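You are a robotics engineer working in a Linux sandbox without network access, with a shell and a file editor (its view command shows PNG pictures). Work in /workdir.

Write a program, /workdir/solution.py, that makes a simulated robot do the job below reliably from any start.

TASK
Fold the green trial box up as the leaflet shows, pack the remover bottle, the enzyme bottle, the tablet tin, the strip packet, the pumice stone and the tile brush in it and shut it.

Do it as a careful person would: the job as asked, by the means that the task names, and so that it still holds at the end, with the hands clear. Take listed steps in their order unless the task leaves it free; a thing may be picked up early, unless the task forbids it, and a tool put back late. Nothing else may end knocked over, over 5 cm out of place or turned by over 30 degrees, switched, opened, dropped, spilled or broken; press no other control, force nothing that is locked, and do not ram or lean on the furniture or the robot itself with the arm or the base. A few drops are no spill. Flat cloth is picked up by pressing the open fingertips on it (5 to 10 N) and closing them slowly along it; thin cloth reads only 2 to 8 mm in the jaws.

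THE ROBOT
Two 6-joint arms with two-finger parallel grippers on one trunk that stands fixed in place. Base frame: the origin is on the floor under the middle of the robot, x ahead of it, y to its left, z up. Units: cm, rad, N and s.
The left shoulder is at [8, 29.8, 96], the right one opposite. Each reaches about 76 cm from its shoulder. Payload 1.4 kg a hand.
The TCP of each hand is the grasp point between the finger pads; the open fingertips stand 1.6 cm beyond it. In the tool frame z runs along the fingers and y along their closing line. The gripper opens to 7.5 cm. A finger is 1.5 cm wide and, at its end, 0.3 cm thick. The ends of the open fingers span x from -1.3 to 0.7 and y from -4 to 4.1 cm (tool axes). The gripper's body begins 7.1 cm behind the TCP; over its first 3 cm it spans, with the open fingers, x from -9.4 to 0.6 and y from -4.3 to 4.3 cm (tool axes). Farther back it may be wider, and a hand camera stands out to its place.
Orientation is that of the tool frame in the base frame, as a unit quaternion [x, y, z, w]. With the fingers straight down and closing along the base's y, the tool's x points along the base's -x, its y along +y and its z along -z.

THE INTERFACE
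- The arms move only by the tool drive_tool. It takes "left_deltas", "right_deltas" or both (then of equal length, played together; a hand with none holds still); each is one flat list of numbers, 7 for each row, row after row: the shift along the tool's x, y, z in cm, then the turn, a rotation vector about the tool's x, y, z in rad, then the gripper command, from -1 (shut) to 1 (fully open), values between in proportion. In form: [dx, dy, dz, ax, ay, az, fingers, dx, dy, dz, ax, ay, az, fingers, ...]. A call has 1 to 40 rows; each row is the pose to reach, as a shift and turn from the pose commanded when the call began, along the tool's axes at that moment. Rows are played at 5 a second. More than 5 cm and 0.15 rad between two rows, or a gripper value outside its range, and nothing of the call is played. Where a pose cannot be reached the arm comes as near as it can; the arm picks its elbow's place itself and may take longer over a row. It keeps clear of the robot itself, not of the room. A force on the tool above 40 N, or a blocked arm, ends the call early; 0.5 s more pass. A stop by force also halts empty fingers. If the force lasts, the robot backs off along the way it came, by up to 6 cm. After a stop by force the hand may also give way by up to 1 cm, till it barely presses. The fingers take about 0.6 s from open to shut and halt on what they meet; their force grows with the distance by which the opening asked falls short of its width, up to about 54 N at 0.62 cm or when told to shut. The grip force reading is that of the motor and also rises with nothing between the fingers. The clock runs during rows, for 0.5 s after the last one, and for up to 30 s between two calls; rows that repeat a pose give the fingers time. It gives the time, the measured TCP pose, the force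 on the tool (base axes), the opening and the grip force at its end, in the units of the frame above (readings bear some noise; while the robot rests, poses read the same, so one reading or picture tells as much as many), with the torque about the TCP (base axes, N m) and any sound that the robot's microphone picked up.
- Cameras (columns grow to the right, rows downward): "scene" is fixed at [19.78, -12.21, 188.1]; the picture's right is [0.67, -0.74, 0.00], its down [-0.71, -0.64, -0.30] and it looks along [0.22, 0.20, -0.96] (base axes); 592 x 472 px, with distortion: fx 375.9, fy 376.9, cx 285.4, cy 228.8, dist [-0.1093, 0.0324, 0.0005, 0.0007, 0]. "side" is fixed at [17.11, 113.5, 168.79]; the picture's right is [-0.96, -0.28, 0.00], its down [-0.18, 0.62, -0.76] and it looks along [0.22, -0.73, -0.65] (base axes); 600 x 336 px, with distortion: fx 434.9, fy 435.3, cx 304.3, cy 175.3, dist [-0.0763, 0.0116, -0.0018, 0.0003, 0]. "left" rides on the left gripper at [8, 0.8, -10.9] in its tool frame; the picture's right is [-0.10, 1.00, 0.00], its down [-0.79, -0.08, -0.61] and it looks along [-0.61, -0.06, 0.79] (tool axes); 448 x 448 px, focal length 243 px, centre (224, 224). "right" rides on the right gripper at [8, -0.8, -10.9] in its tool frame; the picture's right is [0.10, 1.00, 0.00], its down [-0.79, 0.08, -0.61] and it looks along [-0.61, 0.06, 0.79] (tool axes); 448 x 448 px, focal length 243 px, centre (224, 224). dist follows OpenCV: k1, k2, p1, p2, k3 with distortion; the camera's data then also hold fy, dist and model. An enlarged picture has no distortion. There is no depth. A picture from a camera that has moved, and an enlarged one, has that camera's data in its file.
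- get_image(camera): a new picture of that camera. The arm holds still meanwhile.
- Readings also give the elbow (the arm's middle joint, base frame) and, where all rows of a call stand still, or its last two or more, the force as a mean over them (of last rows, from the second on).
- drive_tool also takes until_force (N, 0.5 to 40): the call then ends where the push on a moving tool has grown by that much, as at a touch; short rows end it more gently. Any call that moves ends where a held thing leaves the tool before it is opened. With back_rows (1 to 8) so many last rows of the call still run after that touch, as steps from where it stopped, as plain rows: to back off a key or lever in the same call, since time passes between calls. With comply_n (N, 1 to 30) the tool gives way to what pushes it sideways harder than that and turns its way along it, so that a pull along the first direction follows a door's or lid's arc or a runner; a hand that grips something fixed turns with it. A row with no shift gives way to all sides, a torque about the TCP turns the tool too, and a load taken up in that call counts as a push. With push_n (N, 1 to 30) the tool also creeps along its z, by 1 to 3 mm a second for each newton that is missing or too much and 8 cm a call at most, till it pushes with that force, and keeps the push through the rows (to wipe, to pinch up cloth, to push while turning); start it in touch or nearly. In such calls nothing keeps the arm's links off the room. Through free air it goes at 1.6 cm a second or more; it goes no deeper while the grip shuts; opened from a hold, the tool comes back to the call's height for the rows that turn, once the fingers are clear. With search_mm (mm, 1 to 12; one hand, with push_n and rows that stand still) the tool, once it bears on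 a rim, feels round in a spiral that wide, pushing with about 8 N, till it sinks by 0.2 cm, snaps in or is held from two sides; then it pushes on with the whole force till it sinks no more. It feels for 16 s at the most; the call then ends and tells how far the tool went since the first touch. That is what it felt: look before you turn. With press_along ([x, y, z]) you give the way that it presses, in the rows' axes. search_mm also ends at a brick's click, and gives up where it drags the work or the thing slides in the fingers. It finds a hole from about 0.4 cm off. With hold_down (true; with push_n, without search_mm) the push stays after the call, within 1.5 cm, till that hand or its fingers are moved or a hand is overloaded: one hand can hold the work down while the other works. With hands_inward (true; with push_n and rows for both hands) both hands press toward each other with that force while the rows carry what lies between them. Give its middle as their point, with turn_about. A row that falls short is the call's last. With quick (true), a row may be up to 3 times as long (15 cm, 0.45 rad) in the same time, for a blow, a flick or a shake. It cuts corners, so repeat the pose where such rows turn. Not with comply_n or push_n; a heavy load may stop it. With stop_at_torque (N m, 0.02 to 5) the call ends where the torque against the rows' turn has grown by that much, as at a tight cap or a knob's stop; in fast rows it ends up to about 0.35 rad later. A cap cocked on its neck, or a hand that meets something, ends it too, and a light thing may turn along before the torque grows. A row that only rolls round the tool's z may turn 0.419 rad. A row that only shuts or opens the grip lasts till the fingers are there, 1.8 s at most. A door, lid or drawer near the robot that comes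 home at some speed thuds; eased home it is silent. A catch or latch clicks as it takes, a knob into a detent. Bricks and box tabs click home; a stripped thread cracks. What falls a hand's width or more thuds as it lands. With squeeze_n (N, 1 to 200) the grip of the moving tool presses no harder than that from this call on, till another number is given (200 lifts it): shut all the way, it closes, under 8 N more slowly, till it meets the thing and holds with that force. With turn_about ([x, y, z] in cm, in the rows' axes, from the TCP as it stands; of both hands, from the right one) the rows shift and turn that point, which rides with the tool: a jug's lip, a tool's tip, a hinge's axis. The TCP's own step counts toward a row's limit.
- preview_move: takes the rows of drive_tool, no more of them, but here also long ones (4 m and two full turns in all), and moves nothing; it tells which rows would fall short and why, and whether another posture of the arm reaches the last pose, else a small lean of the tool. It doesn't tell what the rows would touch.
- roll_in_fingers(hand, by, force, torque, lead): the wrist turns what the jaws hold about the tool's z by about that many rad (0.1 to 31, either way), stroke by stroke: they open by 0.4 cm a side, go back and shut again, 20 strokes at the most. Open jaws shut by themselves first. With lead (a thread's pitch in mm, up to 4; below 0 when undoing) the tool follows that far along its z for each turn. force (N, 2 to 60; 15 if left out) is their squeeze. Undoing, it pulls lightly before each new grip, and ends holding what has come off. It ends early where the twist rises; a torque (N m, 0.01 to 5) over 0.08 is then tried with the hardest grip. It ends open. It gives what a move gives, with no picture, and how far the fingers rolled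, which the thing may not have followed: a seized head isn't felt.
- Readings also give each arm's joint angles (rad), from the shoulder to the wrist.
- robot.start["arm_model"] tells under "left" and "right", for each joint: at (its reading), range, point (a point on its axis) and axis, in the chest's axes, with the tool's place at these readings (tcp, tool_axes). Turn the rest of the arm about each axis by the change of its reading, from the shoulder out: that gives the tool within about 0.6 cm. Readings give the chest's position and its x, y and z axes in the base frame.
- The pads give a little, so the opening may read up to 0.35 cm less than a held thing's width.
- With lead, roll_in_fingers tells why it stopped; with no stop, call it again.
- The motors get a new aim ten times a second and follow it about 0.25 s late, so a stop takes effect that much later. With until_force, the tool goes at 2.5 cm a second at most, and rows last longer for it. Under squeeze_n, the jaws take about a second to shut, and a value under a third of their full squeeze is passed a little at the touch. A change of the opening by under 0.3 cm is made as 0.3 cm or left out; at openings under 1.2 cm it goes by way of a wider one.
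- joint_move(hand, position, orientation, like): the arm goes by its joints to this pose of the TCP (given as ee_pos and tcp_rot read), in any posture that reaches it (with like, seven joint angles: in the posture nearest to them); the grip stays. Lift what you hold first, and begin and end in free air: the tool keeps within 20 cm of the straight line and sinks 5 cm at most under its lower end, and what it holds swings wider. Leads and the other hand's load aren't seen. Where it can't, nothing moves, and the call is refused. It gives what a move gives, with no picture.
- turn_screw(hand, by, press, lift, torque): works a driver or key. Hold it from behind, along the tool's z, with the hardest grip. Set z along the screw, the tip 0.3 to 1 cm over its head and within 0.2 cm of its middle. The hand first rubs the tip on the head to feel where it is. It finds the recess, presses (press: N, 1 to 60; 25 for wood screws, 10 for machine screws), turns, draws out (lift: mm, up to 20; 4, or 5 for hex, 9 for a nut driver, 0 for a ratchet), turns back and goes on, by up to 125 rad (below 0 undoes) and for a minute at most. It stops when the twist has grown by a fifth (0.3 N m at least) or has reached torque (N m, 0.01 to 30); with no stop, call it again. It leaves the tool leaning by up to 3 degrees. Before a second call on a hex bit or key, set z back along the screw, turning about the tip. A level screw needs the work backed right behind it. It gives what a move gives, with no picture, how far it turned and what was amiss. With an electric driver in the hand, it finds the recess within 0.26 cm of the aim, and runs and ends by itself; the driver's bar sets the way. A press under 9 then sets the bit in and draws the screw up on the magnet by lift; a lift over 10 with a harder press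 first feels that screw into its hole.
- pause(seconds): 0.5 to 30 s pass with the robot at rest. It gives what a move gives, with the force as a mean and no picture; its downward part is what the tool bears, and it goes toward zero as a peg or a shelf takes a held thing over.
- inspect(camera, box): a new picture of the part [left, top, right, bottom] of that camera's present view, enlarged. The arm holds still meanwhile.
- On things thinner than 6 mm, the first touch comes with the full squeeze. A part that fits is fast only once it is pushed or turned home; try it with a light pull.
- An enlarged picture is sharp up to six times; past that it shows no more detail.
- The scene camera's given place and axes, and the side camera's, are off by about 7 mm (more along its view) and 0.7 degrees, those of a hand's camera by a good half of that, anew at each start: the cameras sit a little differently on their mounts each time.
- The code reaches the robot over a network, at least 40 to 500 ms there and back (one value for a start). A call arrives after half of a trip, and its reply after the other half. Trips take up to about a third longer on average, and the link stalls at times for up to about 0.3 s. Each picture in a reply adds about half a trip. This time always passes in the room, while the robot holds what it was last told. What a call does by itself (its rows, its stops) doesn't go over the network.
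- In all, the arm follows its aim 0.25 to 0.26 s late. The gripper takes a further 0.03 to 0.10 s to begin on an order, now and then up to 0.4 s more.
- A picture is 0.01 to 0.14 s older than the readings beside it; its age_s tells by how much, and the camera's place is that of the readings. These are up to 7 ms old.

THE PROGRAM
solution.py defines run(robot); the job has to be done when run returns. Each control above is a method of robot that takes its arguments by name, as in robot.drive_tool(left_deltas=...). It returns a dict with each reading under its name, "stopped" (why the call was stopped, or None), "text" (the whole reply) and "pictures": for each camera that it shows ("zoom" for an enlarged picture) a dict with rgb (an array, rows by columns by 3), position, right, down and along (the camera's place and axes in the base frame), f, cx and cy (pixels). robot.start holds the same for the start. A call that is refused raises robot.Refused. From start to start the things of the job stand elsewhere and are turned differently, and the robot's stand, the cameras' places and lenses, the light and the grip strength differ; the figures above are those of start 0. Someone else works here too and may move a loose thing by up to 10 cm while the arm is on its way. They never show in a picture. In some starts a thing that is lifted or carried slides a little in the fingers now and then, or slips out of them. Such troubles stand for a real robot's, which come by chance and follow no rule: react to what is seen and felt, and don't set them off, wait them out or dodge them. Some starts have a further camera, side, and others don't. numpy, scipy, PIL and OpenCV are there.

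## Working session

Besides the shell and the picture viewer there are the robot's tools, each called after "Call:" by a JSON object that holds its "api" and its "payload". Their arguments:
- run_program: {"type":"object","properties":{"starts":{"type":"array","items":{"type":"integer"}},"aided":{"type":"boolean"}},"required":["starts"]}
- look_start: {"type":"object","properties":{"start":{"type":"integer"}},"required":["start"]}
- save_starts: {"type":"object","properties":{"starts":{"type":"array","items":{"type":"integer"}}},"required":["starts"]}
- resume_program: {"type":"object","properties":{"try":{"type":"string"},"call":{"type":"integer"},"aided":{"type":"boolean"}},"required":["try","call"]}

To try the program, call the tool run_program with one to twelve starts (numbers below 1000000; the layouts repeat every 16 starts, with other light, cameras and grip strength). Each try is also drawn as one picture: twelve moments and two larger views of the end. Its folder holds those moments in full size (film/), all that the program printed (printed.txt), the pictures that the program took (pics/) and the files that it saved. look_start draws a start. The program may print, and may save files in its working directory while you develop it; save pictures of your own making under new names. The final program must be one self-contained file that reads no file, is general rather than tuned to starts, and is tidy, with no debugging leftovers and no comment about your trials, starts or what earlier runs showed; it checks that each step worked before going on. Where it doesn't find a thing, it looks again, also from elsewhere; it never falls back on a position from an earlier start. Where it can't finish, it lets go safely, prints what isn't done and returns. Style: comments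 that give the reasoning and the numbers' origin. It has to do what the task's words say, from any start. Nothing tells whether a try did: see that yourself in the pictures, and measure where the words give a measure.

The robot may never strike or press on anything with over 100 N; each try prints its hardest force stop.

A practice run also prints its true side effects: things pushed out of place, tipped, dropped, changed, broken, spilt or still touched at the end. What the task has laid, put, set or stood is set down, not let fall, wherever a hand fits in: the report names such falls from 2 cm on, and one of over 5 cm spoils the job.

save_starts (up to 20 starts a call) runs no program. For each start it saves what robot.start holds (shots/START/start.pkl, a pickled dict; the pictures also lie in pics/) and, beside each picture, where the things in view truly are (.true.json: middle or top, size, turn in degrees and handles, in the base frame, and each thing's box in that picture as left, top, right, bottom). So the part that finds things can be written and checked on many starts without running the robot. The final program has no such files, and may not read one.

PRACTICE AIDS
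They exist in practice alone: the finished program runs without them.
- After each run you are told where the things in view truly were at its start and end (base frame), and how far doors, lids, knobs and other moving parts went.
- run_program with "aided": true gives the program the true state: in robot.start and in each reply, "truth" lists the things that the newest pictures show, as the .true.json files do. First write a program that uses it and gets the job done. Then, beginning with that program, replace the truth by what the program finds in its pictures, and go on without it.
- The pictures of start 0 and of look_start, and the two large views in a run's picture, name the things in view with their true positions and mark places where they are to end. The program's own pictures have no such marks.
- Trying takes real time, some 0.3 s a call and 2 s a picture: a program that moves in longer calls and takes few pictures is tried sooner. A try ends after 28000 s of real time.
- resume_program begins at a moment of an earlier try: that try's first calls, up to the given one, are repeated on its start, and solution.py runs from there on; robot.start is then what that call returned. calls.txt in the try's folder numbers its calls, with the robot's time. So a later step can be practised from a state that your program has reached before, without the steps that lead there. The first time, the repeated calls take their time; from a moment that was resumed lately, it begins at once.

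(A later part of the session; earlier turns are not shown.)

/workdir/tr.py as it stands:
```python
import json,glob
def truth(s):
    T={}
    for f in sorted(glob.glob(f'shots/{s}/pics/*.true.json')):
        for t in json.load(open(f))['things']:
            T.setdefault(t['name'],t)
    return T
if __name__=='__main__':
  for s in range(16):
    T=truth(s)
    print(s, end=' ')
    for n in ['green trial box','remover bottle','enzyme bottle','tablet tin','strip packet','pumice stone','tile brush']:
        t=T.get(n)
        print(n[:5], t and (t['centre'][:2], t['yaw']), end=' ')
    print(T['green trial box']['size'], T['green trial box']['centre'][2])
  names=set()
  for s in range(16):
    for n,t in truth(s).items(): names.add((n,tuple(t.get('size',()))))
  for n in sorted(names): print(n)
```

Call:
{"api": "run_program", "payload": {"starts": [11], "aided": true}}

```text
start 11: the program ran to its end; ended at 5 s after 11 calls; force stops 0; side effects: none; picture: runs/002_start11/film.png
truly, at the start (base frame, cm): green trial box middle [52.8, 3.5, 74.1], turned 22.0 degrees; remover bottle middle [36.5, -21.3, 75.1], turned 127.0 degrees; green trial box inside top [52.7, 3.6, 74.3], turned 22.0 degrees; enzyme bottle middle [50.0, -33.0, 75.1], turned 62.0 degrees; tablet tin middle [64.7, -21.1, 75.1], turned 88.0 degrees; strip packet middle [54.2, 55.2, 75.0], turned -159.0 degrees; pumice stone middle [42.2, 53.1, 75.1], turned 152.0 degrees; tile brush middle [64.5, 31.3, 75.1], turned -6.0 degrees; green trial box lid flap middle [40.0, 34.9, 74.1], turned to 0.0 degrees (shut 90.0, open 0.0); green trial box left lid wing middle [33.0, 20.8, 74.1], turned to 0.0 degrees (shut 90.0, open 0.0); green trial box lid middle [44.0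, 24.9, 74.1], turned to 0.0 degrees (shut 90.0, open 0.0); green trial box left front ear middle [45.4, -12.2, 74.1], turned to -0.0 degrees (shut 90.0, open 0.0); green trial box right lid wing middle [54.8, 29.7, 74.1], turned to 0.0 degrees (shut 90.0, open 0.0)
truly, at the end (base frame, cm): green trial box middle [52.8, 3.5, 74.1], turned 22.0 degrees; remover bottle middle [36.5, -21.3, 75.1], turned 127.0 degrees; green trial box inside top [52.7, 3.6, 74.3], turned 22.0 degrees; enzyme bottle middle [50.0, -33.0, 75.1], turned 62.0 degrees; tablet tin middle [64.7, -21.1, 75.1], turned 88.0 degrees; strip packet middle [54.2, 55.2, 75.0], turned -159.0 degrees; pumice stone middle [42.2, 53.1, 75.1], turned 152.0 degrees; tile brush middle [64.5, 31.3, 75.1], turned -6.0 degrees; green trial box lid flap middle [40.0, 34.9, 74.1], turned to 0.0 degrees (shut 90.0, open 0.0); green trial box left lid wing middle [33.0, 20.8, 74.1], turned to 0.0 degrees (shut 90.0, open 0.0); green trial box lid middle [44.0, 24.9, 74.1], turned to 0.0 degrees (shut 90.0, open 0.0); green trial box left front ear middle [45.4, -12.2, 74.1], turned to -0.0 degrees (shut 90.0, open 0.0); green trial box right lid wing middle [54.8, 29.7, 74.1], turned to 0.0 degrees (shut 90.0, open 0.0)
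truly, parts that move: green trial box lid flap turns from 90 (shut) to 0 (open) degrees: 0 at the start, 0 to 0 on the way, 0 at the end; green trial box left lid wing turns from 90 (shut) to 0 (open) degrees: 0 at the start, 0 to 0 on the way, 0 at the end; green trial box lid turns from 90 (shut) to 0 (open) degrees: 0 at the start, 0 to 0 on the way, 0 at the end; green trial box left front ear turns from 90 (shut) to 0 (open) degrees: -0 at the start, -0 to -0 on the way, -0 at the end; green trial box right lid wing turns from 90 (shut) to 0 (open) degrees: 0 at the start, 0 to 0 on the way, 0 at the end
: 0.064, 'rgb': (476, 592, 3)} 6.39 times; it has an f, cx and cy of its own
{'position': array([ 24.56,   8.94, 187.24]), 'right': array([-0.0823, -0.9966,  0.    ]), 'down': array([-0.9691,  0.08  , -0.2331]), 'along': array([ 0.2324, -0.0192, -0.9724]), 'f': 2536.4, 'cx': 745.7, 'cy': 1052.6, 'age_s': 0.098, 'rgb': (476, 592, 3)} 6.47 times; it has an f, cx and cy of its own
{'position': array([ 24.56,   8.94, 187.24]), 'right': array([-0.0823, -0.9966,  0.    ]), 'down': array([-0.9691,  0.08  , -0.2331]), 'along': array([ 0.2324, -0.0192, -0.9724]), 'f': 2568.0, 'cx': 248.9, 'cy': 1092.5, 'age_s': 0.092, 'rgb': (476, 592, 3)} 6.55 times; it has an f, cx and cy of its own
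{'position': array([ 24.56,   8.94, 187.24]), 'right': array([-0.0823, -0.9966,  0.    ]), 'down': array([-0.9691,  0.08  , -0.2331]), 'along': array([ 0.2324, -0.0192, -0.9724]), 'f': 2680.7, 'cx': 629.1, 'cy': 868.4, 'age_s': 0.05, 'rgb': (476, 592, 3)} 6.84 times; it has an f, cx and cy of its own
{'position': array([ 24.56,   8.94, 187.24]), 'right': array([-0.0823, -0.9966,  0.    ]), 'down': array([-0.9691,  0.08  , -0.2331]), 'along': array([ 0.2324, -0.0192, -0.9724]), 'f': 2692.0, 'cx': 211.8, 'cy': 904.2, 'age_s': 0.06, 'rgb': (476, 592, 3)} 6.87 times; it has an f, cx and cy of its own
{'position': array([ 24.56,   8.94, 187.24]), 'right': array([-0.0823, -0.9966,  0.    ]), 'down': array([-0.9691,  0.08  , -0.2331]), 'along': array([ 0.2324, -0.0192, -0.9724]), 'f': 1117.2, 'cx': 348.5, 'cy': 256.5, 'age_s': 0.111, 'rgb': (476, 592, 3)} 2.85 times; it has an f, cx and cy of its own
{'position': array([ 24.56,   8.94, 187.24]), 'right': array([-0.0823, -0.9966,  0.    ]), 'down': array([-0.9691,  0.08  , -0.2331]), 'along': array([ 0.2324, -0.0192, -0.9724]), 'f': 1679.2, 'cx': 611.9, 'cy': 167.9, 'age_s': 0.059, 'rgb': (476, 592, 3)} 4.28 times; it has an f, cx and cy of its own
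{'position': array([ 24.56,   8.94, 187.24]), 'right': array([-0.0823, -0.9966,  0.    ]), 'down': array([-0.9691,  0.08  , -0.2331]), 'along': array([ 0.2324, -0.0192, -0.9724]), 'f': 1951.7, 'cx': 122.0, 'cy': 420.1, 'age_s': 0.11, 'rgb': (476, 592, 3)} 4.98 times; it has an f, cx and cy of its own
{'position': array([ 24.56,   8.94, 187.24]), 'right': array([-0.0823, -0.9966,  0.    ]), 'down': array([-0.9691,  0.08  , -0.2331]), 'along': array([ 0.2324, -0.0192, -0.9724]), 'f': 1773.3, 'cx': 343.3, 'cy': 266.7, 'age_s': 0.047, 'rgb': (476, 592, 3)} 4.52 times; it has an f, cx and cy of its own
```

```bash
cd /workdir; ls -R runs/002_start11; head -c 5000 runs/002_start11/printed.txt; cat runs/002_start11/calls.txt
```

```text
runs/002_start11:
calls.txt
film
film.png
pics
printed.txt
solution.py
z0.png
z1.png
z10.png
z2.png
z3.png
z4.png
z5.png
z6.png
z7.png
z8.png
z9.png

runs/002_start11/film:
00_0s.png
01_0s.png
02_0s.png
03_0s.png
04_0s.png
05_0s.png
06_5s.png
07_5s.png
08_5s.png
09_5s.png
10_5s.png
11_5s.png

runs/002_start11/pics:
000_left.json
000_left.png
000_right.json
000_right.png
000_scene.json
000_scene.png
000_side.json
000_side.png
001_zoom.json
001_zoom.png
002_zoom.json
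002_zoom.png
003_zoom.json
003_zoom.png
004_zoom.json
004_zoom.png
005_zoom.json
005_zoom.png
006_zoom.json
006_zoom.png
007_zoom.json
007_zoom.png
008_zoom.json
008_zoom.png
009_zoom.json
009_zoom.png
010_zoom.json
010_zoom.png
011_zoom.json
011_zoom.png
[{'name': 'green trial box', 'centre': [52.8, 3.5, 74.1], 'size': [20.3, 18.3, 0.3], 'yaw': 22.0, 'tilt': 0, 'foot_top_z': [74.0, 74.3]}, {'name': 'remover bottle', 'centre': [36.5, -21.3, 75.1], 'size': [9.0, 4.2, 2.3], 'yaw': 127.0, 'tilt': 0, 'foot_top_z': [74.0, 76.3]}, {'name': 'green trial box inside', 'top': [52.7, 3.6, 74.3], 'size': [17.6, 14.6], 'yaw': 22.0}, {'name': 'enzyme bottle', 'centre': [50.0, -33.0, 75.1], 'size': [9.0, 4.2, 2.3], 'yaw': 62.0, 'tilt': 0, 'foot_top_z': [74.0, 76.3]}, {'name': 'tablet tin', 'centre': [64.7, -21.1, 75.1], 'size': [5.2, 5.2, 2.3], 'yaw': 88.0, 'tilt': 0, 'foot_top_z': [74.0, 76.3]}, {'name': 'strip packet', 'centre': [54.2, 55.2, 75.0], 'size': [8.5, 3.4, 2.0], 'yaw': -159.0, 'tilt': 0, 'foot_top_z': [74.0, 76.0]}, {'name': 'pumice stone', 'centre': [42.2, 53.1, 75.1], 'size': [6.5, 3.4, 2.2], 'yaw': 152.0, 'tilt': 0, 'foot_top_z': [74.0, 76.2]}, {'name': 'tile brush', 'centre': [64.5, 31.3, 75.1], 'size': [7.2, 2.8, 2.3], 'yaw': -6.0, 'tilt': 0, 'foot_top_z': [74.0, 76.3]}, {'name': 'green trial box lid flap', 'centre': [40.0, 34.9, 74.1], 'handles': [[39.4, 36.3, 74.1]], 'moves': 'turns', 'axis': [0.93, 0.38, 0.0], 'pivot': [40.8, 32.9, 74.1], 'now': 0.0, 'shut_open': [90.0, 0.0]}, {'name': 'green trial box left lid wing', 'centre': [33.0, 20.8, 74.1], 'handles': [[31.0, 21.3, 74.1]], 'moves': 'turns', 'axis': [-0.38, 0.93, 0.0], 'pivot': [35.1, 21.2, 74.1], 'now': 0.0, 'shut_open': [90.0, 0.0]}, {'name': 'green trial box lid', 'centre': [44.0, 24.9, 74.1], 'moves': 'turns',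 'axis': [0.93, 0.38, 0.0], 'pivot': [47.3, 16.9, 74.1], 'now': 0.0, 'shut_open': [90.0, 0.0]}, {'name': 'green trial box left front ear', 'centre': [45.4, -12.2, 74.1], 'handles': [[47.2, -13.9, 74.1]], 'moves': 'turns', 'axis': [-0.93, -0.38, 0.0], 'pivot': [44.2, -9.5, 74.1], 'now': -0.0, 'shut_open': [90.0, 0.0]}, {'name': 'green trial box right lid wing', 'centre': [54.8, 29.7, 74.1], 'handles': [[55.9, 31.4, 74.1]], 'moves': 'turns', 'axis': [0.38, -0.93, 0.0], 'pivot': [53.0, 28.6, 74.1], 'now': 0.0, 'shut_open': [90.0, 0.0]}]
['Refused', 'start']
{'position': array([ 24.56,   8.94, 187.24]), 'right': array([-0.0823, -0.9966,  0.    ]), 'down': array([-0.9691,  0.08  , -0.2331]), 'along': array([ 0.2324, -0.0192, -0.9724]), 'f': 1220.8, 'cx': 395.4, 'cy': 675.0, 'age_s': 0.059, 'rgb': (476, 592, 3)} 3.11 times; it has an f, cx and cy of its own
{'position': array([ 24.56,   8.94, 187.24]), 'right': array([-0.0823, -0.9966,  0.    ]), 'down': array([-0.9691,  0.08  , -0.2331]), 'along': array([ 0.2324, -0.0192, -0.9724]), 'f': 2466.5, 'cx': 737.6, 'cy': 1294.3, 'age_s': 0.1, 'rgb': (476, 592, 3)} 6.29 times; it has an f, cx and cy of its own
{'position': array([ 24.56,   8.94, 187.24]), 'right': array([-0.0823, -0.9966,  0.    ]), 'down': array([-0.9691,  0.08  , -0.2331]), 'along': array([ 0.2324, -0.0192, -0.9724]), 'f': 2505.5, 'cx': 249.5, 'cy': 1339.7, 'age_s': 0.064, 'rgb': (476, 592, 3)} 6.39 times; it has an f, cx and cy of its own
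{'position': array([ 24.56,   8.94, 187.24]), 'right': array([-0.0823, -0.9966,  0.    ]), 'down': array([-0.9691,  0.08  , -0.2331]), 'along': array([ 0.2324, -0.0192, -0.9724]), 'f': 2536.4, 'cx': 745.7, 'cy': 1052.6, 'age_s': 0.098, 'rgb': (476, 592, 3)} 6.47 times; it has an f, cx and cy of its own
{'position': array([ 24.56,   8.94, 187.24]), 'right': array([-0.0823, -0.9966,  0.    ]), 'down': array([-0.9691,  0.08  , -0.2331]), 'along': array([ 0.2324, -0.0192, -0.9724]), 'f': 2568.0, 'cx': 248.9, 'cy': 1092.5, 'age_s': 0.092, 'rgb': (476, 592, 3)} 6.55 times; it has an f, cx and cy of its own
{'position': array([ 24.56,   8.94, 187.24]), 'right': array([-0.0823, -0.9966,  0.    ]), 'down': array([-0.9691,  0.08  , -0.2331]), 'along': array([ 0.2324, -0.0192, -0.9724]), 'f': 2680.7, 'cx': 629.1, 'cy': 868.4, 'age_s': 0.05, 'rgb': (476, 592, 3)} 6.84 times; it has an f, cx and cy of its own
{'position': array([ 24.56,   8.94, 187.24]), 'right': array([-0.0823, -0.9966,  0.    ]), 'down': array([-0.9691,  0.08  , -0.2331]), 'along': array([ 0.2324, -0.0192, -0.9724]), 'f': 2692.0, 'cx': 211.8, 'cy': 904.2, 'age_s': 0.06, 'rgb': (476, 592, 3)} 6.87 times; it has an f, cx and cy of its own
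{'position': array([ 24.56,   8.94, 187.24]), 'right': array([-0.0823, -0.9966,  0.    ]), 'down': array([-0.9691,  0.08  , -0.2331]), 'along': array([ 0.2324, -0.0192, -0.9724]), 'f': 1117.2, 'cx': 348.5, 'cy': 256.5, 'age_s': 0.111, 'rgb': (476, 592, 3)} 2.85 times; it has an f, cx and cy of its own
{'position': array([ 24.56,   8.94, 187.24]), 'right': array([-0.0823, -0.9966,  0.    ]), 'down': array([-0.9691,  0.08  , -0.2331]), 'along': array([ 0.2324, -0.0192, -0.9724]), 'f': 1679.2, 'cx': 611.9, 'cy': 167.9, 'age_s': 0.059, 'rgb': (476, 592, 3)} 4.28 times; it has an f, cx and cy of its own
{'position': array([ 24.56,   8.94, 187.24]), 'right': array([-0.0823, -0.9966,  0.    ]), 'down': array([-0.9691,  0.08  , -0.2331]), 'along': array([ 0.2324, -01 0.1 s inspect
2 0.6 s inspect
3 1.0 s inspect
4 1.5 s inspect
5 1.9 s inspect
6 2.4 s inspect
7 2.8 s inspect
8 3.3 s inspect
9 3.8 s inspect
10 4.2 s inspect
11 4.7 s inspect
```

```bash
cd /workdir; cat > mont.py <<'E'
import sys, cv2, numpy as np, os
def mont(out, files, cols=2, scale=1.0, label=True):
    ims=[cv2.imread(f) if isinstance(f,str) else f for f in files]
    ims=[cv2.resize(i,None,fx=scale,fy=scale,interpolation=cv2.INTER_AREA if scale<1 else cv2.INTER_CUBIC) for i in ims]
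    h=max(i.shape[0] for i in ims); w=max(i.shape[1] for i in ims)
    rows=(len(ims)+cols-1)//cols
    M=np.zeros((rows*h,cols*w,3),np.uint8)
    for k,i in enumerate(ims):
        r,c=divmod(k,cols); M[r*h:r*h+i.shape[0],c*w:c*w+i.shape[1]]=i
        if label and isinstance(files[k],str): cv2.putText(M,os.path.basename(files[k])[:-4],(c*w+4,r*h+14),0,0.5,(0,255,255),1)
    cv2.imwrite(out,M)
if __name__=='__main__':
    mont(sys.argv[1], sys.argv[4:], int(sys.argv[2]), float(sys.argv[3]))
E
R=runs/002_start11; python3 mont.py v/a.png 2 1.3 $R/z1.png $R/z2.png $R/z3.png $R/z4.png; python3 mont.py v/b.png 2 1.3 $R/z7.png $R/z8.png $R/z9.png $R/z10.png
```

```text
(no output)
```

View /workdir/v/a.png

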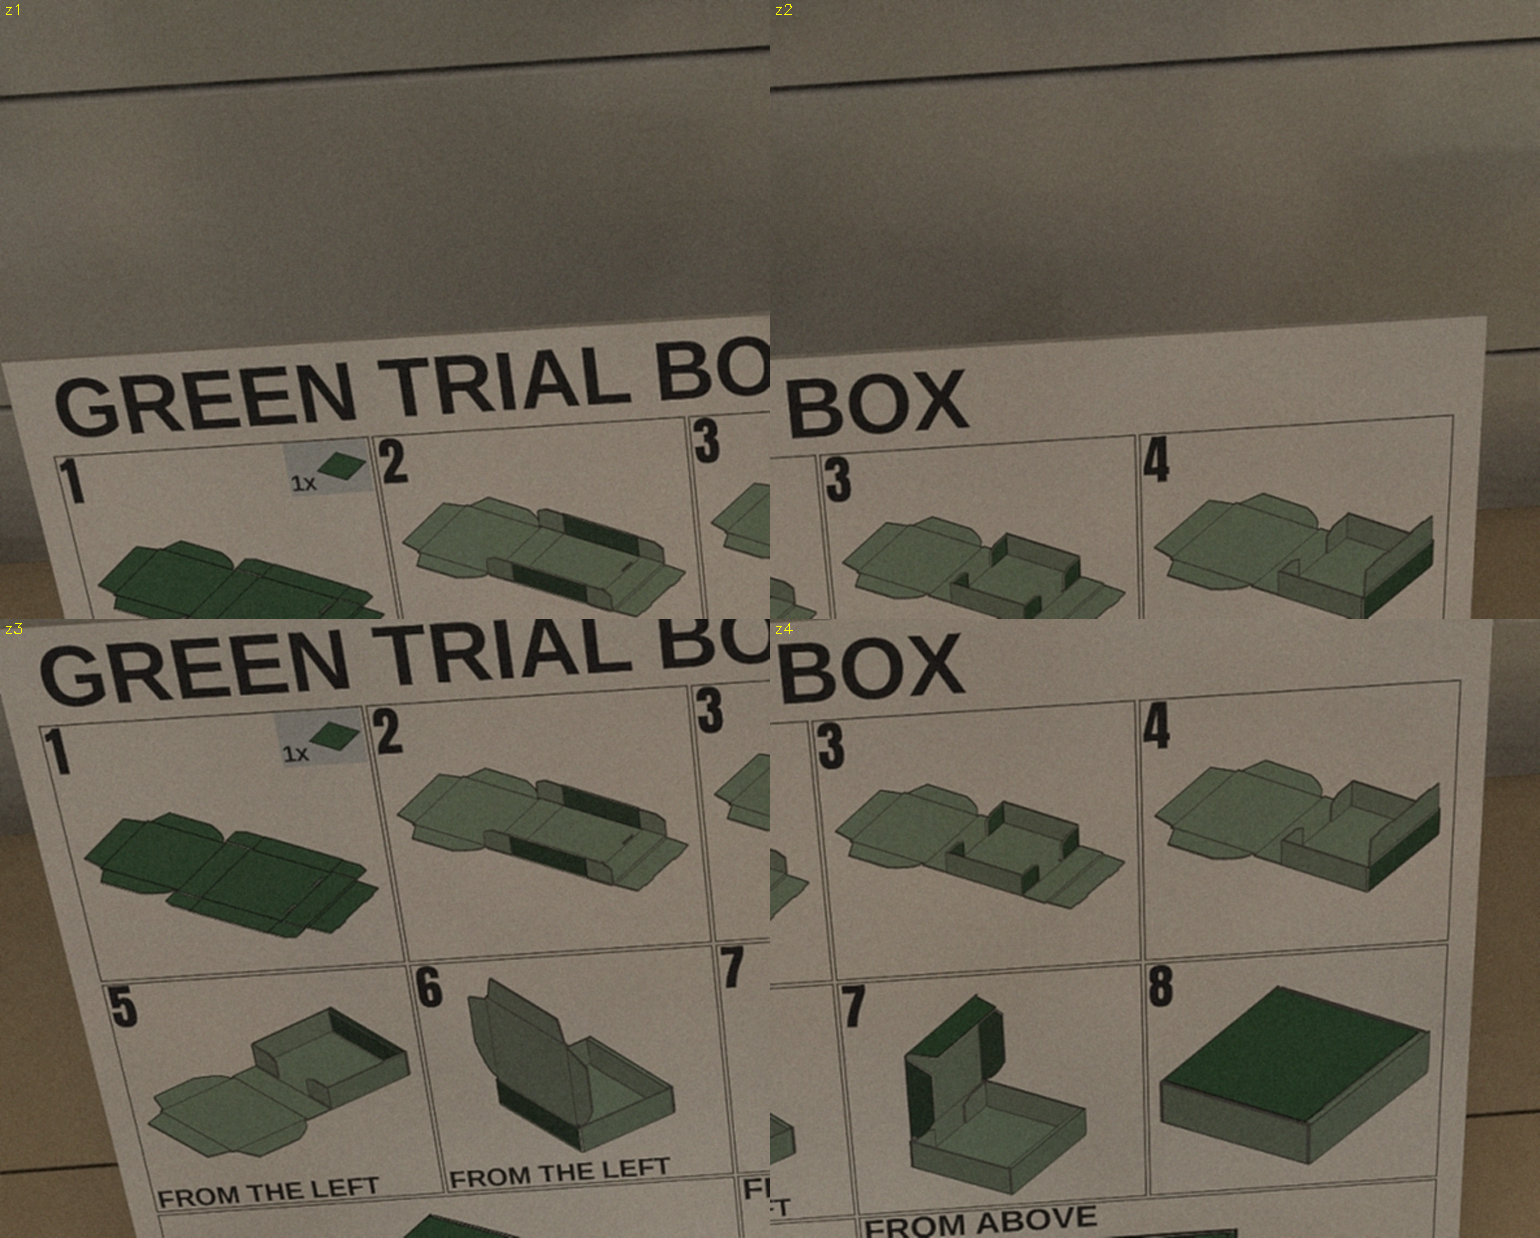

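View /workdir/v/b.png

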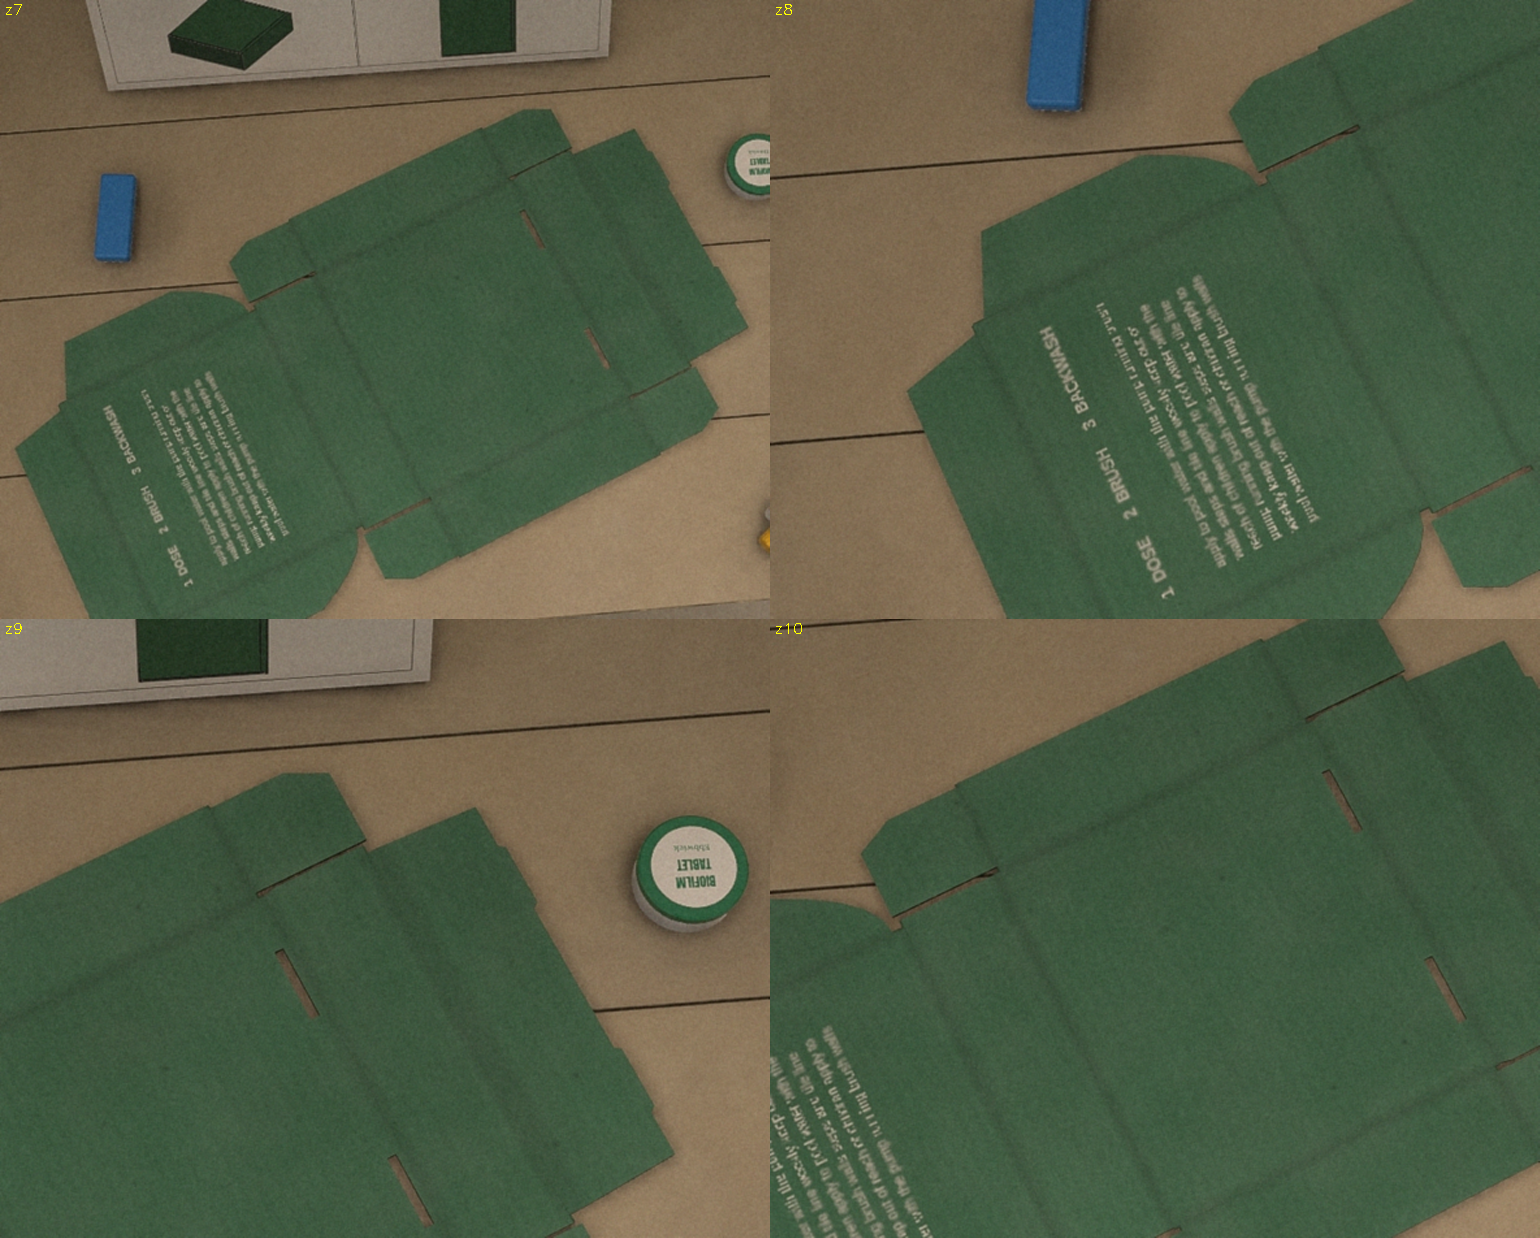

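```bash
cd /workdir; cat > geo.py <<'E'
import numpy as np
from tr import truth
from collections import defaultdict
A=defaultdict(list)
for s in range(16):
    T=truth(s); b=T['green trial box']; c=np.array(b['centre'][:2])
    # finer yaw from parts
    ps=[(n,t) for n,t in T.items() if 'pivot' in t]
    y=np.radians(b['yaw']); R=np.array([[np.cos(y),-np.sin(y)],[np.sin(y),np.cos(y)]])
    for n,t in ps:
        f=lambda p:R.T@(np.array(p[:2])-c)
        A[n].append(np.r_[f(t['pivot']),f(t['centre']),R.T@np.array(t['axis'][:2]),t['pivot'][2],t['shut_open'], f(t['handles'][0]) if 'handles' in t else [0,0]])
    t=T['green trial box inside']; A['inside'].append(R.T@(np.array(t['top'][:2])-c))
np.set_printoptions(precision=2,suppress=True,linewidth=200)
for n,v in A.items(): print(n[-16:].ljust(18),len(v),np.mean(v,0))
E
python3 geo.py
cat > rect.py <<'E'
import json,cv2,numpy as np
R='runs/002_start11/pics/'
c=np.array([52.8,3.5]); y=np.radians(22); Rm=np.array([[np.cos(y),-np.sin(y)],[np.sin(y),np.cos(y)]])
k=20
V,U=np.meshgrid(np.arange(40,-24,-1/k),np.arange(18,-18,-1/k))
P=np.stack([U,V],-1)@Rm.T+c; P=np.dstack([P,np.full(U.shape,74.2)])
out=np.zeros(U.shape+(3,),np.uint8)
for n in ['008','009','010','011']:
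    j=json.load(open(R+n+'_zoom.json')); im=cv2.imread(R+n+'_zoom.png')
    d=P-j['position']; z=d@j['along']; px=j['cx']+j['f']*(d@j['right'])/z; py=j['cy']+j['f']*(d@j['down'])/z
    w=cv2.remap(im,px.astype('f'),py.astype('f'),cv2.INTER_CUBIC); m=(px>1)&(py>1)&(px<im.shape[1]-2)&(py<im.shape[0]-2)
    out[m]=w[m]
out=np.clip(out*1.6,0,255).astype(np.uint8)
cv2.imwrite('v/rect.png',out)
E
python3 rect.py
```

```text
ox left back ear   8 [-12.87   8.77 -12.82  11.71   1.     0.    74.1   90.     0.   -11.77  13.98]
ox left lid wing   8 [ -9.72  23.09 -11.8   23.45  -0.     1.    74.1   90.     0.   -13.41  24.69]
al box left side   8 [-10.13   0.   -12.8   -0.     0.     1.    74.1   90.     0.     0.     0.  ]
al box back wall   11 [ 0.03  9.15  0.03 11.81  1.   -0.   74.1  90.    0.    0.    0.  ]
en trial box lid   11 [-0.02 14.43 -0.04 23.11  1.    0.   74.1  90.    0.    0.    0.  ]
x left front ear   13 [-12.87  -8.83 -12.81 -11.77  -1.     0.    74.1   90.     0.   -11.74 -14.04]
ial box lid flap   11 [-0.05 31.73 -0.03 33.94  1.    0.   74.1  90.    0.   -0.05 35.43]
x right back ear   5 [12.88  8.78 12.8  11.7   1.   -0.   74.1  90.    0.   12.39 13.97]
inside             16 [0.   0.14]
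x right lid wing   9 [ 9.66 23.17 11.74 23.48  0.   -1.   74.1  90.    0.   13.35 24.73]
l box front wall   7 [  0.02  -9.2    0.   -11.83  -1.    -0.    74.1   90.     0.     0.     0.  ]
ial box wall top   11 [  0.01 -14.49   0.01 -14.85  -1.    -0.    74.1   90.     0.     0.     0.  ]
l box inner wall   11 [  0.03 -15.17   0.03 -17.79  -1.    -0.    74.1   90.     0.     0.01 -19.59]
l box right side   4 [10.14 -0.05 12.82 -0.04 -0.   -1.   74.1  90.    0.    0.    0.  ]
 right front ear   3 [ 12.87  -8.87  12.78 -11.78  -1.     0.01  74.1   90.     0.    12.31 -14.07]
```

View /workdir/v/rect.png

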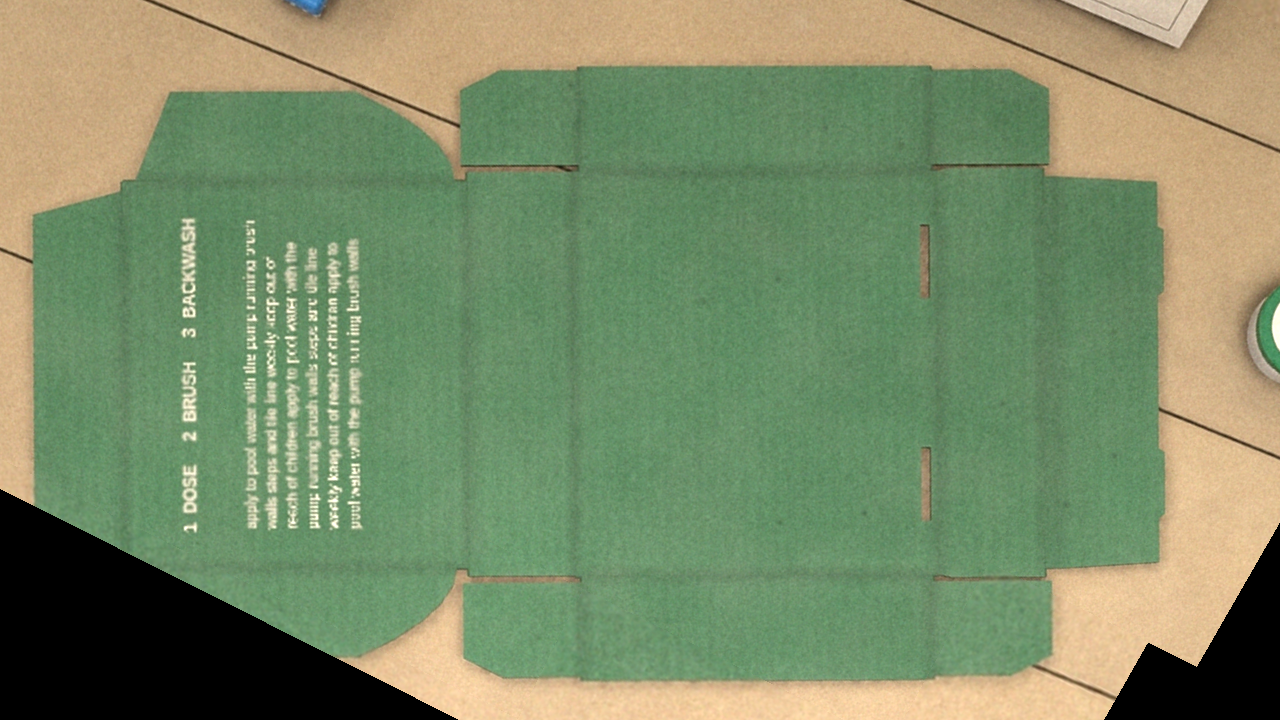

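```bash
cd /workdir; cat > kin.py <<'E'
import numpy as np, pickle
from scipy.spatial.transform import Rotation as Rot
IDX=[0,1,3,4,5,6]
def rotm(a,t):
    x,y,z=a; K=np.array([[0,-z,y],[z,0,-x],[-y,x,0]])
    return np.eye(3)+np.sin(t)*K+(1-np.cos(t))*K@K
class Arm:
    def __init__(s,m,chest=(0,0,96.)):
        s.at=np.array(m['at'])[IDX]; s.lim=np.array(m['range'])[IDX]
        s.pt=np.array(m['point'])[IDX]+chest; s.ax=np.array(m['axis'])[IDX]; s.ax/=np.linalg.norm(s.ax,axis=1)[:,None]
        s.tcp=np.array(m['tcp'])+chest; s.R=Rot.from_matrix(np.array(m['tool_axes']).T).as_matrix()
    def fk(s,q,full=False):
        R=np.eye(3); t=np.zeros(3); P=[];A=[]
        for i in range(6):
            P.append(R@s.pt[i]+t); A.append(R@s.ax[i])
            r=rotm(s.ax[i],q[i]-s.at[i]); t=t+R@(s.pt[i]-r@s.pt[i]); R=R@r
        p=R@s.tcp+t; Rt=R@s.R
        if full: return p,Rt,np.array(P),np.array(A)
        return p,Rt
    def jac(s,q):
        p,R,P,A=s.fk(q,True)
        return np.vstack([np.cross(A,p-P).T,A.T])
    def ik(s,p,R,q0=None,it=60):
        q=np.array(s.at if q0 is None else q0,float)
        for k in range(it):
            pp,RR,P,A=s.fk(q,True)
            e=np.r_[p-pp,20*Rot.from_matrix(R@RR.T).as_rotvec()]
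            if np.linalg.norm(e)<0.01: break
            J=np.vstack([np.cross(A,pp-P).T,20*A.T])
            dq=np.linalg.solve(J.T@J+1.0*np.eye(6),J.T@e); dq*=min(1,0.4/np.abs(dq).max())
            q=np.clip(q+dq,s.lim[:,0],s.lim[:,1])
        return q,np.linalg.norm(e)
def load(s=0):
    d=pickle.load(open(f'/workdir/shots/{s}/start.pkl','rb'))
    return {h:Arm(d['arm_model'][h]) for h in ('left','right')}
if __name__=='__main__':
    np.set_printoptions(precision=3,suppress=True)
    A=load(0)
    for h in A:
        p,R,P,X=A[h].fk([0,0,np.pi/2,np.pi/2,np.pi/2,0],True); print(p,R,P,X,sep='\n')
        for s in range(1,6):
            d=pickle.load(open(f'/workdir/shots/{s}/start.pkl','rb'))
            print(A[h].fk(np.array(d[h+'_joint angles'])[IDX])[0],d[h+'_ee_pos'])
E
python3 kin.py
cat > solution.py <<'E'
import numpy as np, pickle, os, sys, time
from PIL import Image
def run(robot):
    print(os.getcwd(), os.path.exists('/workdir/kin.py'), os.listdir('.'))
    def show(r): print({k:v for k,v in r.items() if k not in ('pictures','text','truth')}, list(r.get('pictures',{})), '\nTEXT', r['text'], '\n')
    t=time.time()
    r=robot.drive_tool(left_deltas=[0,0,2,0,0,0,1, 0,0,4,0,0,0,1]); show(r); print(time.time()-t)
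    r=robot.preview_move(left_deltas=[0,0,2,0,0,0,1, -50,0,4,0,0,0,1]); show(r); print(time.time()-t)
    r=robot.pause(seconds=0.5); show(r); print(time.time()-t)
    r=robot.get_image(camera='left'); show(r); print(time.time()-t)
    r=robot.drive_tool(right_deltas=sum([[0,0,1*i,0,0,0,-1] for i in range(1,28)],[]),until_force=6); show(r); print(time.time()-t)
    r=robot.pause(seconds=0.5); show(r); print(time.time()-t)
    r=robot.drive_tool(right_deltas=[0,0,-3,0,0,0,-1]); show(r); print(time.time()-t)
E
```

```text
[ 28.105  29.994 104.369]
[[-1.  0.  0.]
 [ 0.  1. -0.]
 [-0. -0. -1.]]
[[  6.     30.     91.91 ]
 [  7.999  29.998  96.   ]
 [  8.001  29.998 122.4  ]
 [ 32.503  29.997 128.405]
 [ 36.45   30.    121.004]
 [ 32.501  29.995 117.475]]
[[ 0.  0. -1.]
 [-0.  1.  0.]
 [-0.  1. -0.]
 [-0.  1.  0.]
 [ 1.  0.  0.]
 [-0.  0.  1.]]
[32.115 52.764 95.123] [32.11, 52.78, 95.1]
[33.869 20.392 94.877] [33.84, 20.39, 94.91]
[ 30.226  14.144 100.527] [30.22, 14.16, 100.54]
[ 20.44   52.09  101.894] [20.42, 52.1, 101.86]
[26.104 58.478 95.161] [26.05, 58.5, 95.12]
[ 28.108 -30.    104.374]
[[-1.  0.  0.]
 [ 0.  1. -0.]
 [-0. -0. -1.]]
[[  6.    -30.     91.91 ]
 [  8.002 -29.994  96.   ]
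 [  8.    -29.994 122.403]
 [ 32.503 -29.995 128.403]
 [ 36.453 -30.001 121.   ]
 [ 32.502 -30.006 117.472]]
[[ 0.  0.  1.]
 [ 0.  1.  0.]
 [ 0.  1. -0.]
 [ 0.  1. -0.]
 [-1.  0. -0.]
 [ 0. -0. -1.]]
[ 33.202 -51.937  95.144] [33.19, -51.92, 95.15]
[ 30.841 -12.019  95.02 ] [30.86, -12.07, 95.01]
[ 30.774 -12.263  94.95 ] [30.76, -12.24, 94.97]
[ 38.155 -43.201  94.989] [38.15, -43.2, 95.02]
[ 29.556 -40.628  94.852] [29.56, -40.62, 94.87]
```

Call:
{"api": "run_program", "payload": {"starts": [10], "aided": true}}

```text
start 10: the program ran to its end; ended at 14 s after 7 calls; force stops 0; side effects: none; picture: runs/003_start10/film.png
truly, at the start (base frame, cm): green trial box middle [35.3, -3.2, 74.1], turned -3.0 degrees; remover bottle middle [20.6, -25.1, 75.1], turned 98.0 degrees; green trial box inside top [35.3, -3.0, 74.3], turned -3.0 degrees; enzyme bottle middle [29.5, -32.4, 75.1], turned 48.0 degrees; tablet tin middle [58.4, -28.1, 75.1], turned 80.0 degrees; strip packet middle [35.9, 50.6, 75.0], turned 174.0 degrees; pumice stone middle [30.2, 43.3, 75.1], turned 57.0 degrees; tile brush middle [49.2, 33.8, 75.1], turned 117.0 degrees; green trial box front wall middle [34.6, -15.0, 74.1], turned to -0.0 degrees (shut 90.0, open 0.0); green trial box wall top middle [34.4, -18.0, 74.1], turned to -0.0 degrees (shut 90.0, open 0.0); green trial box left front ear middle [21.8, -14.1, 74.1], turned to -0.0 degrees (shut 90.0, open 0.0); green trial box inner wall middle [34.3, -20.9, 74.1], turned to -0.0 degrees (shut 90.0, open 0.0); green trial box left side middle [22.5, -2.4, 74.1], turned to 0.0 degrees (shut 90.0, open 0.0); green trial box right front ear middle [47.4, -15.6, 74.1], turned to -0.0 degrees (shut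 90.0, open 0.0); green trial box right side middle [48.1, -3.9, 74.1], turned to 0.0 degrees (shut 90.0, open 0.0); green trial box back wall middle [36.0, 8.6, 74.1], turned to -0.0 degrees (shut 90.0, open 0.0)
truly, at the end (base frame, cm): green trial box middle [35.3, -3.2, 74.1], turned -3.0 degrees; remover bottle middle [20.6, -25.1, 75.1], turned 98.0 degrees; green trial box inside top [35.3, -3.0, 74.3], turned -3.0 degrees; enzyme bottle middle [29.5, -32.4, 75.1], turned 48.0 degrees; tablet tin middle [58.4, -28.1, 75.1], turned 80.0 degrees; strip packet middle [35.9, 50.6, 75.0], turned 174.0 degrees; pumice stone middle [30.2, 43.3, 75.1], turned 57.0 degrees; tile brush middle [49.2, 33.8, 75.1], turned 117.0 degrees; green trial box front wall middle [34.6, -15.0, 74.2], turned to 0.0 degrees (shut 90.0, open 0.0); green trial box wall top middle [34.4, -18.0, 74.2], turned to -0.0 degrees (shut 90.0, open 0.0); green trial box left front ear middle [21.8, -14.1, 74.2], turned to 0.0 degrees (shut 90.0, open 0.0); green trial box inner wall middle [34.3, -20.9, 74.2], turned to -0.0 degrees (shut 90.0, open 0.0); green trial box left side middle [22.5, -2.4, 74.2], turned to 0.0 degrees (shut 90.0, open 0.0); green trial box right front ear middle [47.4, -15.6, 74.2], turned to 0.0 degrees (shut 90.0, open 0.0); green trial box right side middle [48.1, -3.9, 74.1], turned to 0.0 degrees (shut 90.0, open 0.0); green trial box back wall middle [36.0, 8.6, 74.1], turned to -0.0 degrees (shut 90.0, open 0.0)
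truly, parts that move: green trial box front wall turns from 90 (shut) to 0 (open) degrees: -0 at the start, -0 to -0 on the way, 0 at the end; green trial box wall top turns from 90 (shut) to 0 (open) degrees: -0 at the start, -0 to -0 on the way, -0 at the end; green trial box left front ear turns from 90 (shut) to 0 (open) degrees: -0 at the start, -0 to -0 on the way, 0 at the end; green trial box inner wall turns from 90 (shut) to 0 (open) degrees: -0 at the start, -0 to -0 on the way, -0 at the end; green trial box left side turns from 90 (shut) to 0 (open) degrees: 0 at the start, 0 to 0 on the way, 0 at the end; green trial box right front ear turns from 90 (shut) to 0 (open) degrees: -0 at the start, -0 to -0 on the way, 0 at the end; green trial box right side turns from 90 (shut) to 0 (open) degrees: 0 at the start, 0 to 0 on the way, 0 at the end; green trial box back wall turns from 90 (shut) to 0 (open) degrees: -0 at the start, -0 to -0 on the way, -0 at the end
ion': [0.01, -0.0, 96.02], 'chest axes': [[1.0, 0.0, 0.0], [0.0, 1.0, 0.0], [0.0, 0.0, 1.0]]} [] 
TEXT t: 13.6
left_ee_pos: [24.47, 48.0, 96.48]
left_tcp_rot: [-0.006, 1.0, 0.0, -0.007]
left_wrist_force: [0.0, 0.0, 0.3]
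left_mean force: [0.14, 0.17, 0.06]
left_moment: [0.02, 0.02, 0.0]
left_width: 7.5
left_gripper_force: 0.0
left_joint angles: [-0.663, 0.086, 0.0, 1.798, 1.269, 1.578, -0.651]
left_elbow: [9.41, 32.57, 122.29]
right_ee_pos: [31.64, -10.69, 75.97]
right_tcp_rot: [-0.01, 1.0, 0.003, 0.008]
right_wrist_force: [-0.8, -0.1, 0.8]
right_mean force: [-0.08, 0.34, 1.4]
right_moment: [-0.04, -0.01, 0.0]
right_width: 0.0
right_gripper_force: 42.7
right_joint angles: [0.574, 0.614, 0.0, 1.965, 0.546, 1.573, 0.555]
right_elbow: [20.38, -20.7, 117.6]
chest position: [0.01, -0.0, 96.02]
chest axes: [[1.0, 0.0, 0.0], [0.0, 1.0, 0.0], [0.0, 0.0, 1.0]] 

14.362835884094238
{'stopped': None, 't': 14.4, 'left_ee_pos': [24.47, 48.0, 96.48], 'left_tcp_rot': [-0.006, 1.0, 0.0, -0.007], 'left_wrist_force': [-0.7, 0.1, -0.3], 'left_moment': [0.01, 0.0, 0.03], 'left_width': 7.5, 'left_gripper_force': 0.1, 'left_joint angles': [-0.663, 0.086, 0.0, 1.798, 1.269, 1.578, -0.651], 'left_elbow': [9.41, 32.57, 122.29], 'right_ee_pos': [31.13, -11.0, 77.87], 'right_tcp_rot': [-0.009, 1.0, 0.0, 0.002], 'right_wrist_force': [-0.9, -0.3, -0.3], 'right_moment': [-0.01, -0.04, 0.02], 'right_width': 0.0, 'right_gripper_force': 42.9, 'right_joint angles': [0.574, 0.559, 0.0, 1.963, 0.616, 1.573, 0.555], 'right_elbow': [19.4, -21.3, 118.39], "right joints allow a turn about the tool's z of": [1.396, -2.793], 'chest position': [0.01, -0.0, 96.02], 'chest axes': [[1.0, 0.0, 0.0], [0.0, 1.0, 0.0], [0.0, 0.0, 1.0]]} [] 
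TEXT t: 14.4
left_ee_pos: [24.47, 48.0, 96.48]
left_tcp_rot: [-0.006, 1.0, 0.0, -0.007]
left_wrist_force: [-0.7, 0.1, -0.3]
left_moment: [0.01, 0.0, 0.03]
left_width: 7.5
left_gripper_force: 0.1
left_joint angles: [-0.663, 0.086, 0.0, 1.798, 1.269, 1.578, -0.651]
left_elbow: [9.41, 32.57, 122.29]
right_ee_pos: [31.13, -11.0, 77.87]
right_tcp_rot: [-0.009, 1.0, 0.0, 0.002]
right_wrist_force: [-0.9, -0.3, -0.3]
right_moment: [-0.01, -0.04, 0.02]
right_width: 0.0
right_gripper_force: 42.9
right_joint angles: [0.574, 0.559, 0.0, 1.963, 0.616, 1.573, 0.555]
right_elbow: [19.4, -21.3, 118.39]
right joints allow a turn about the tool's z of: [1.396, -2.793]
chest position: [0.01, -0.0, 96.02]
chest axes: [[1.0, 0.0, 0.0], [0.0, 1.0, 0.0], [0.0, 0.0, 1.0]] 

15.440425157546997
```

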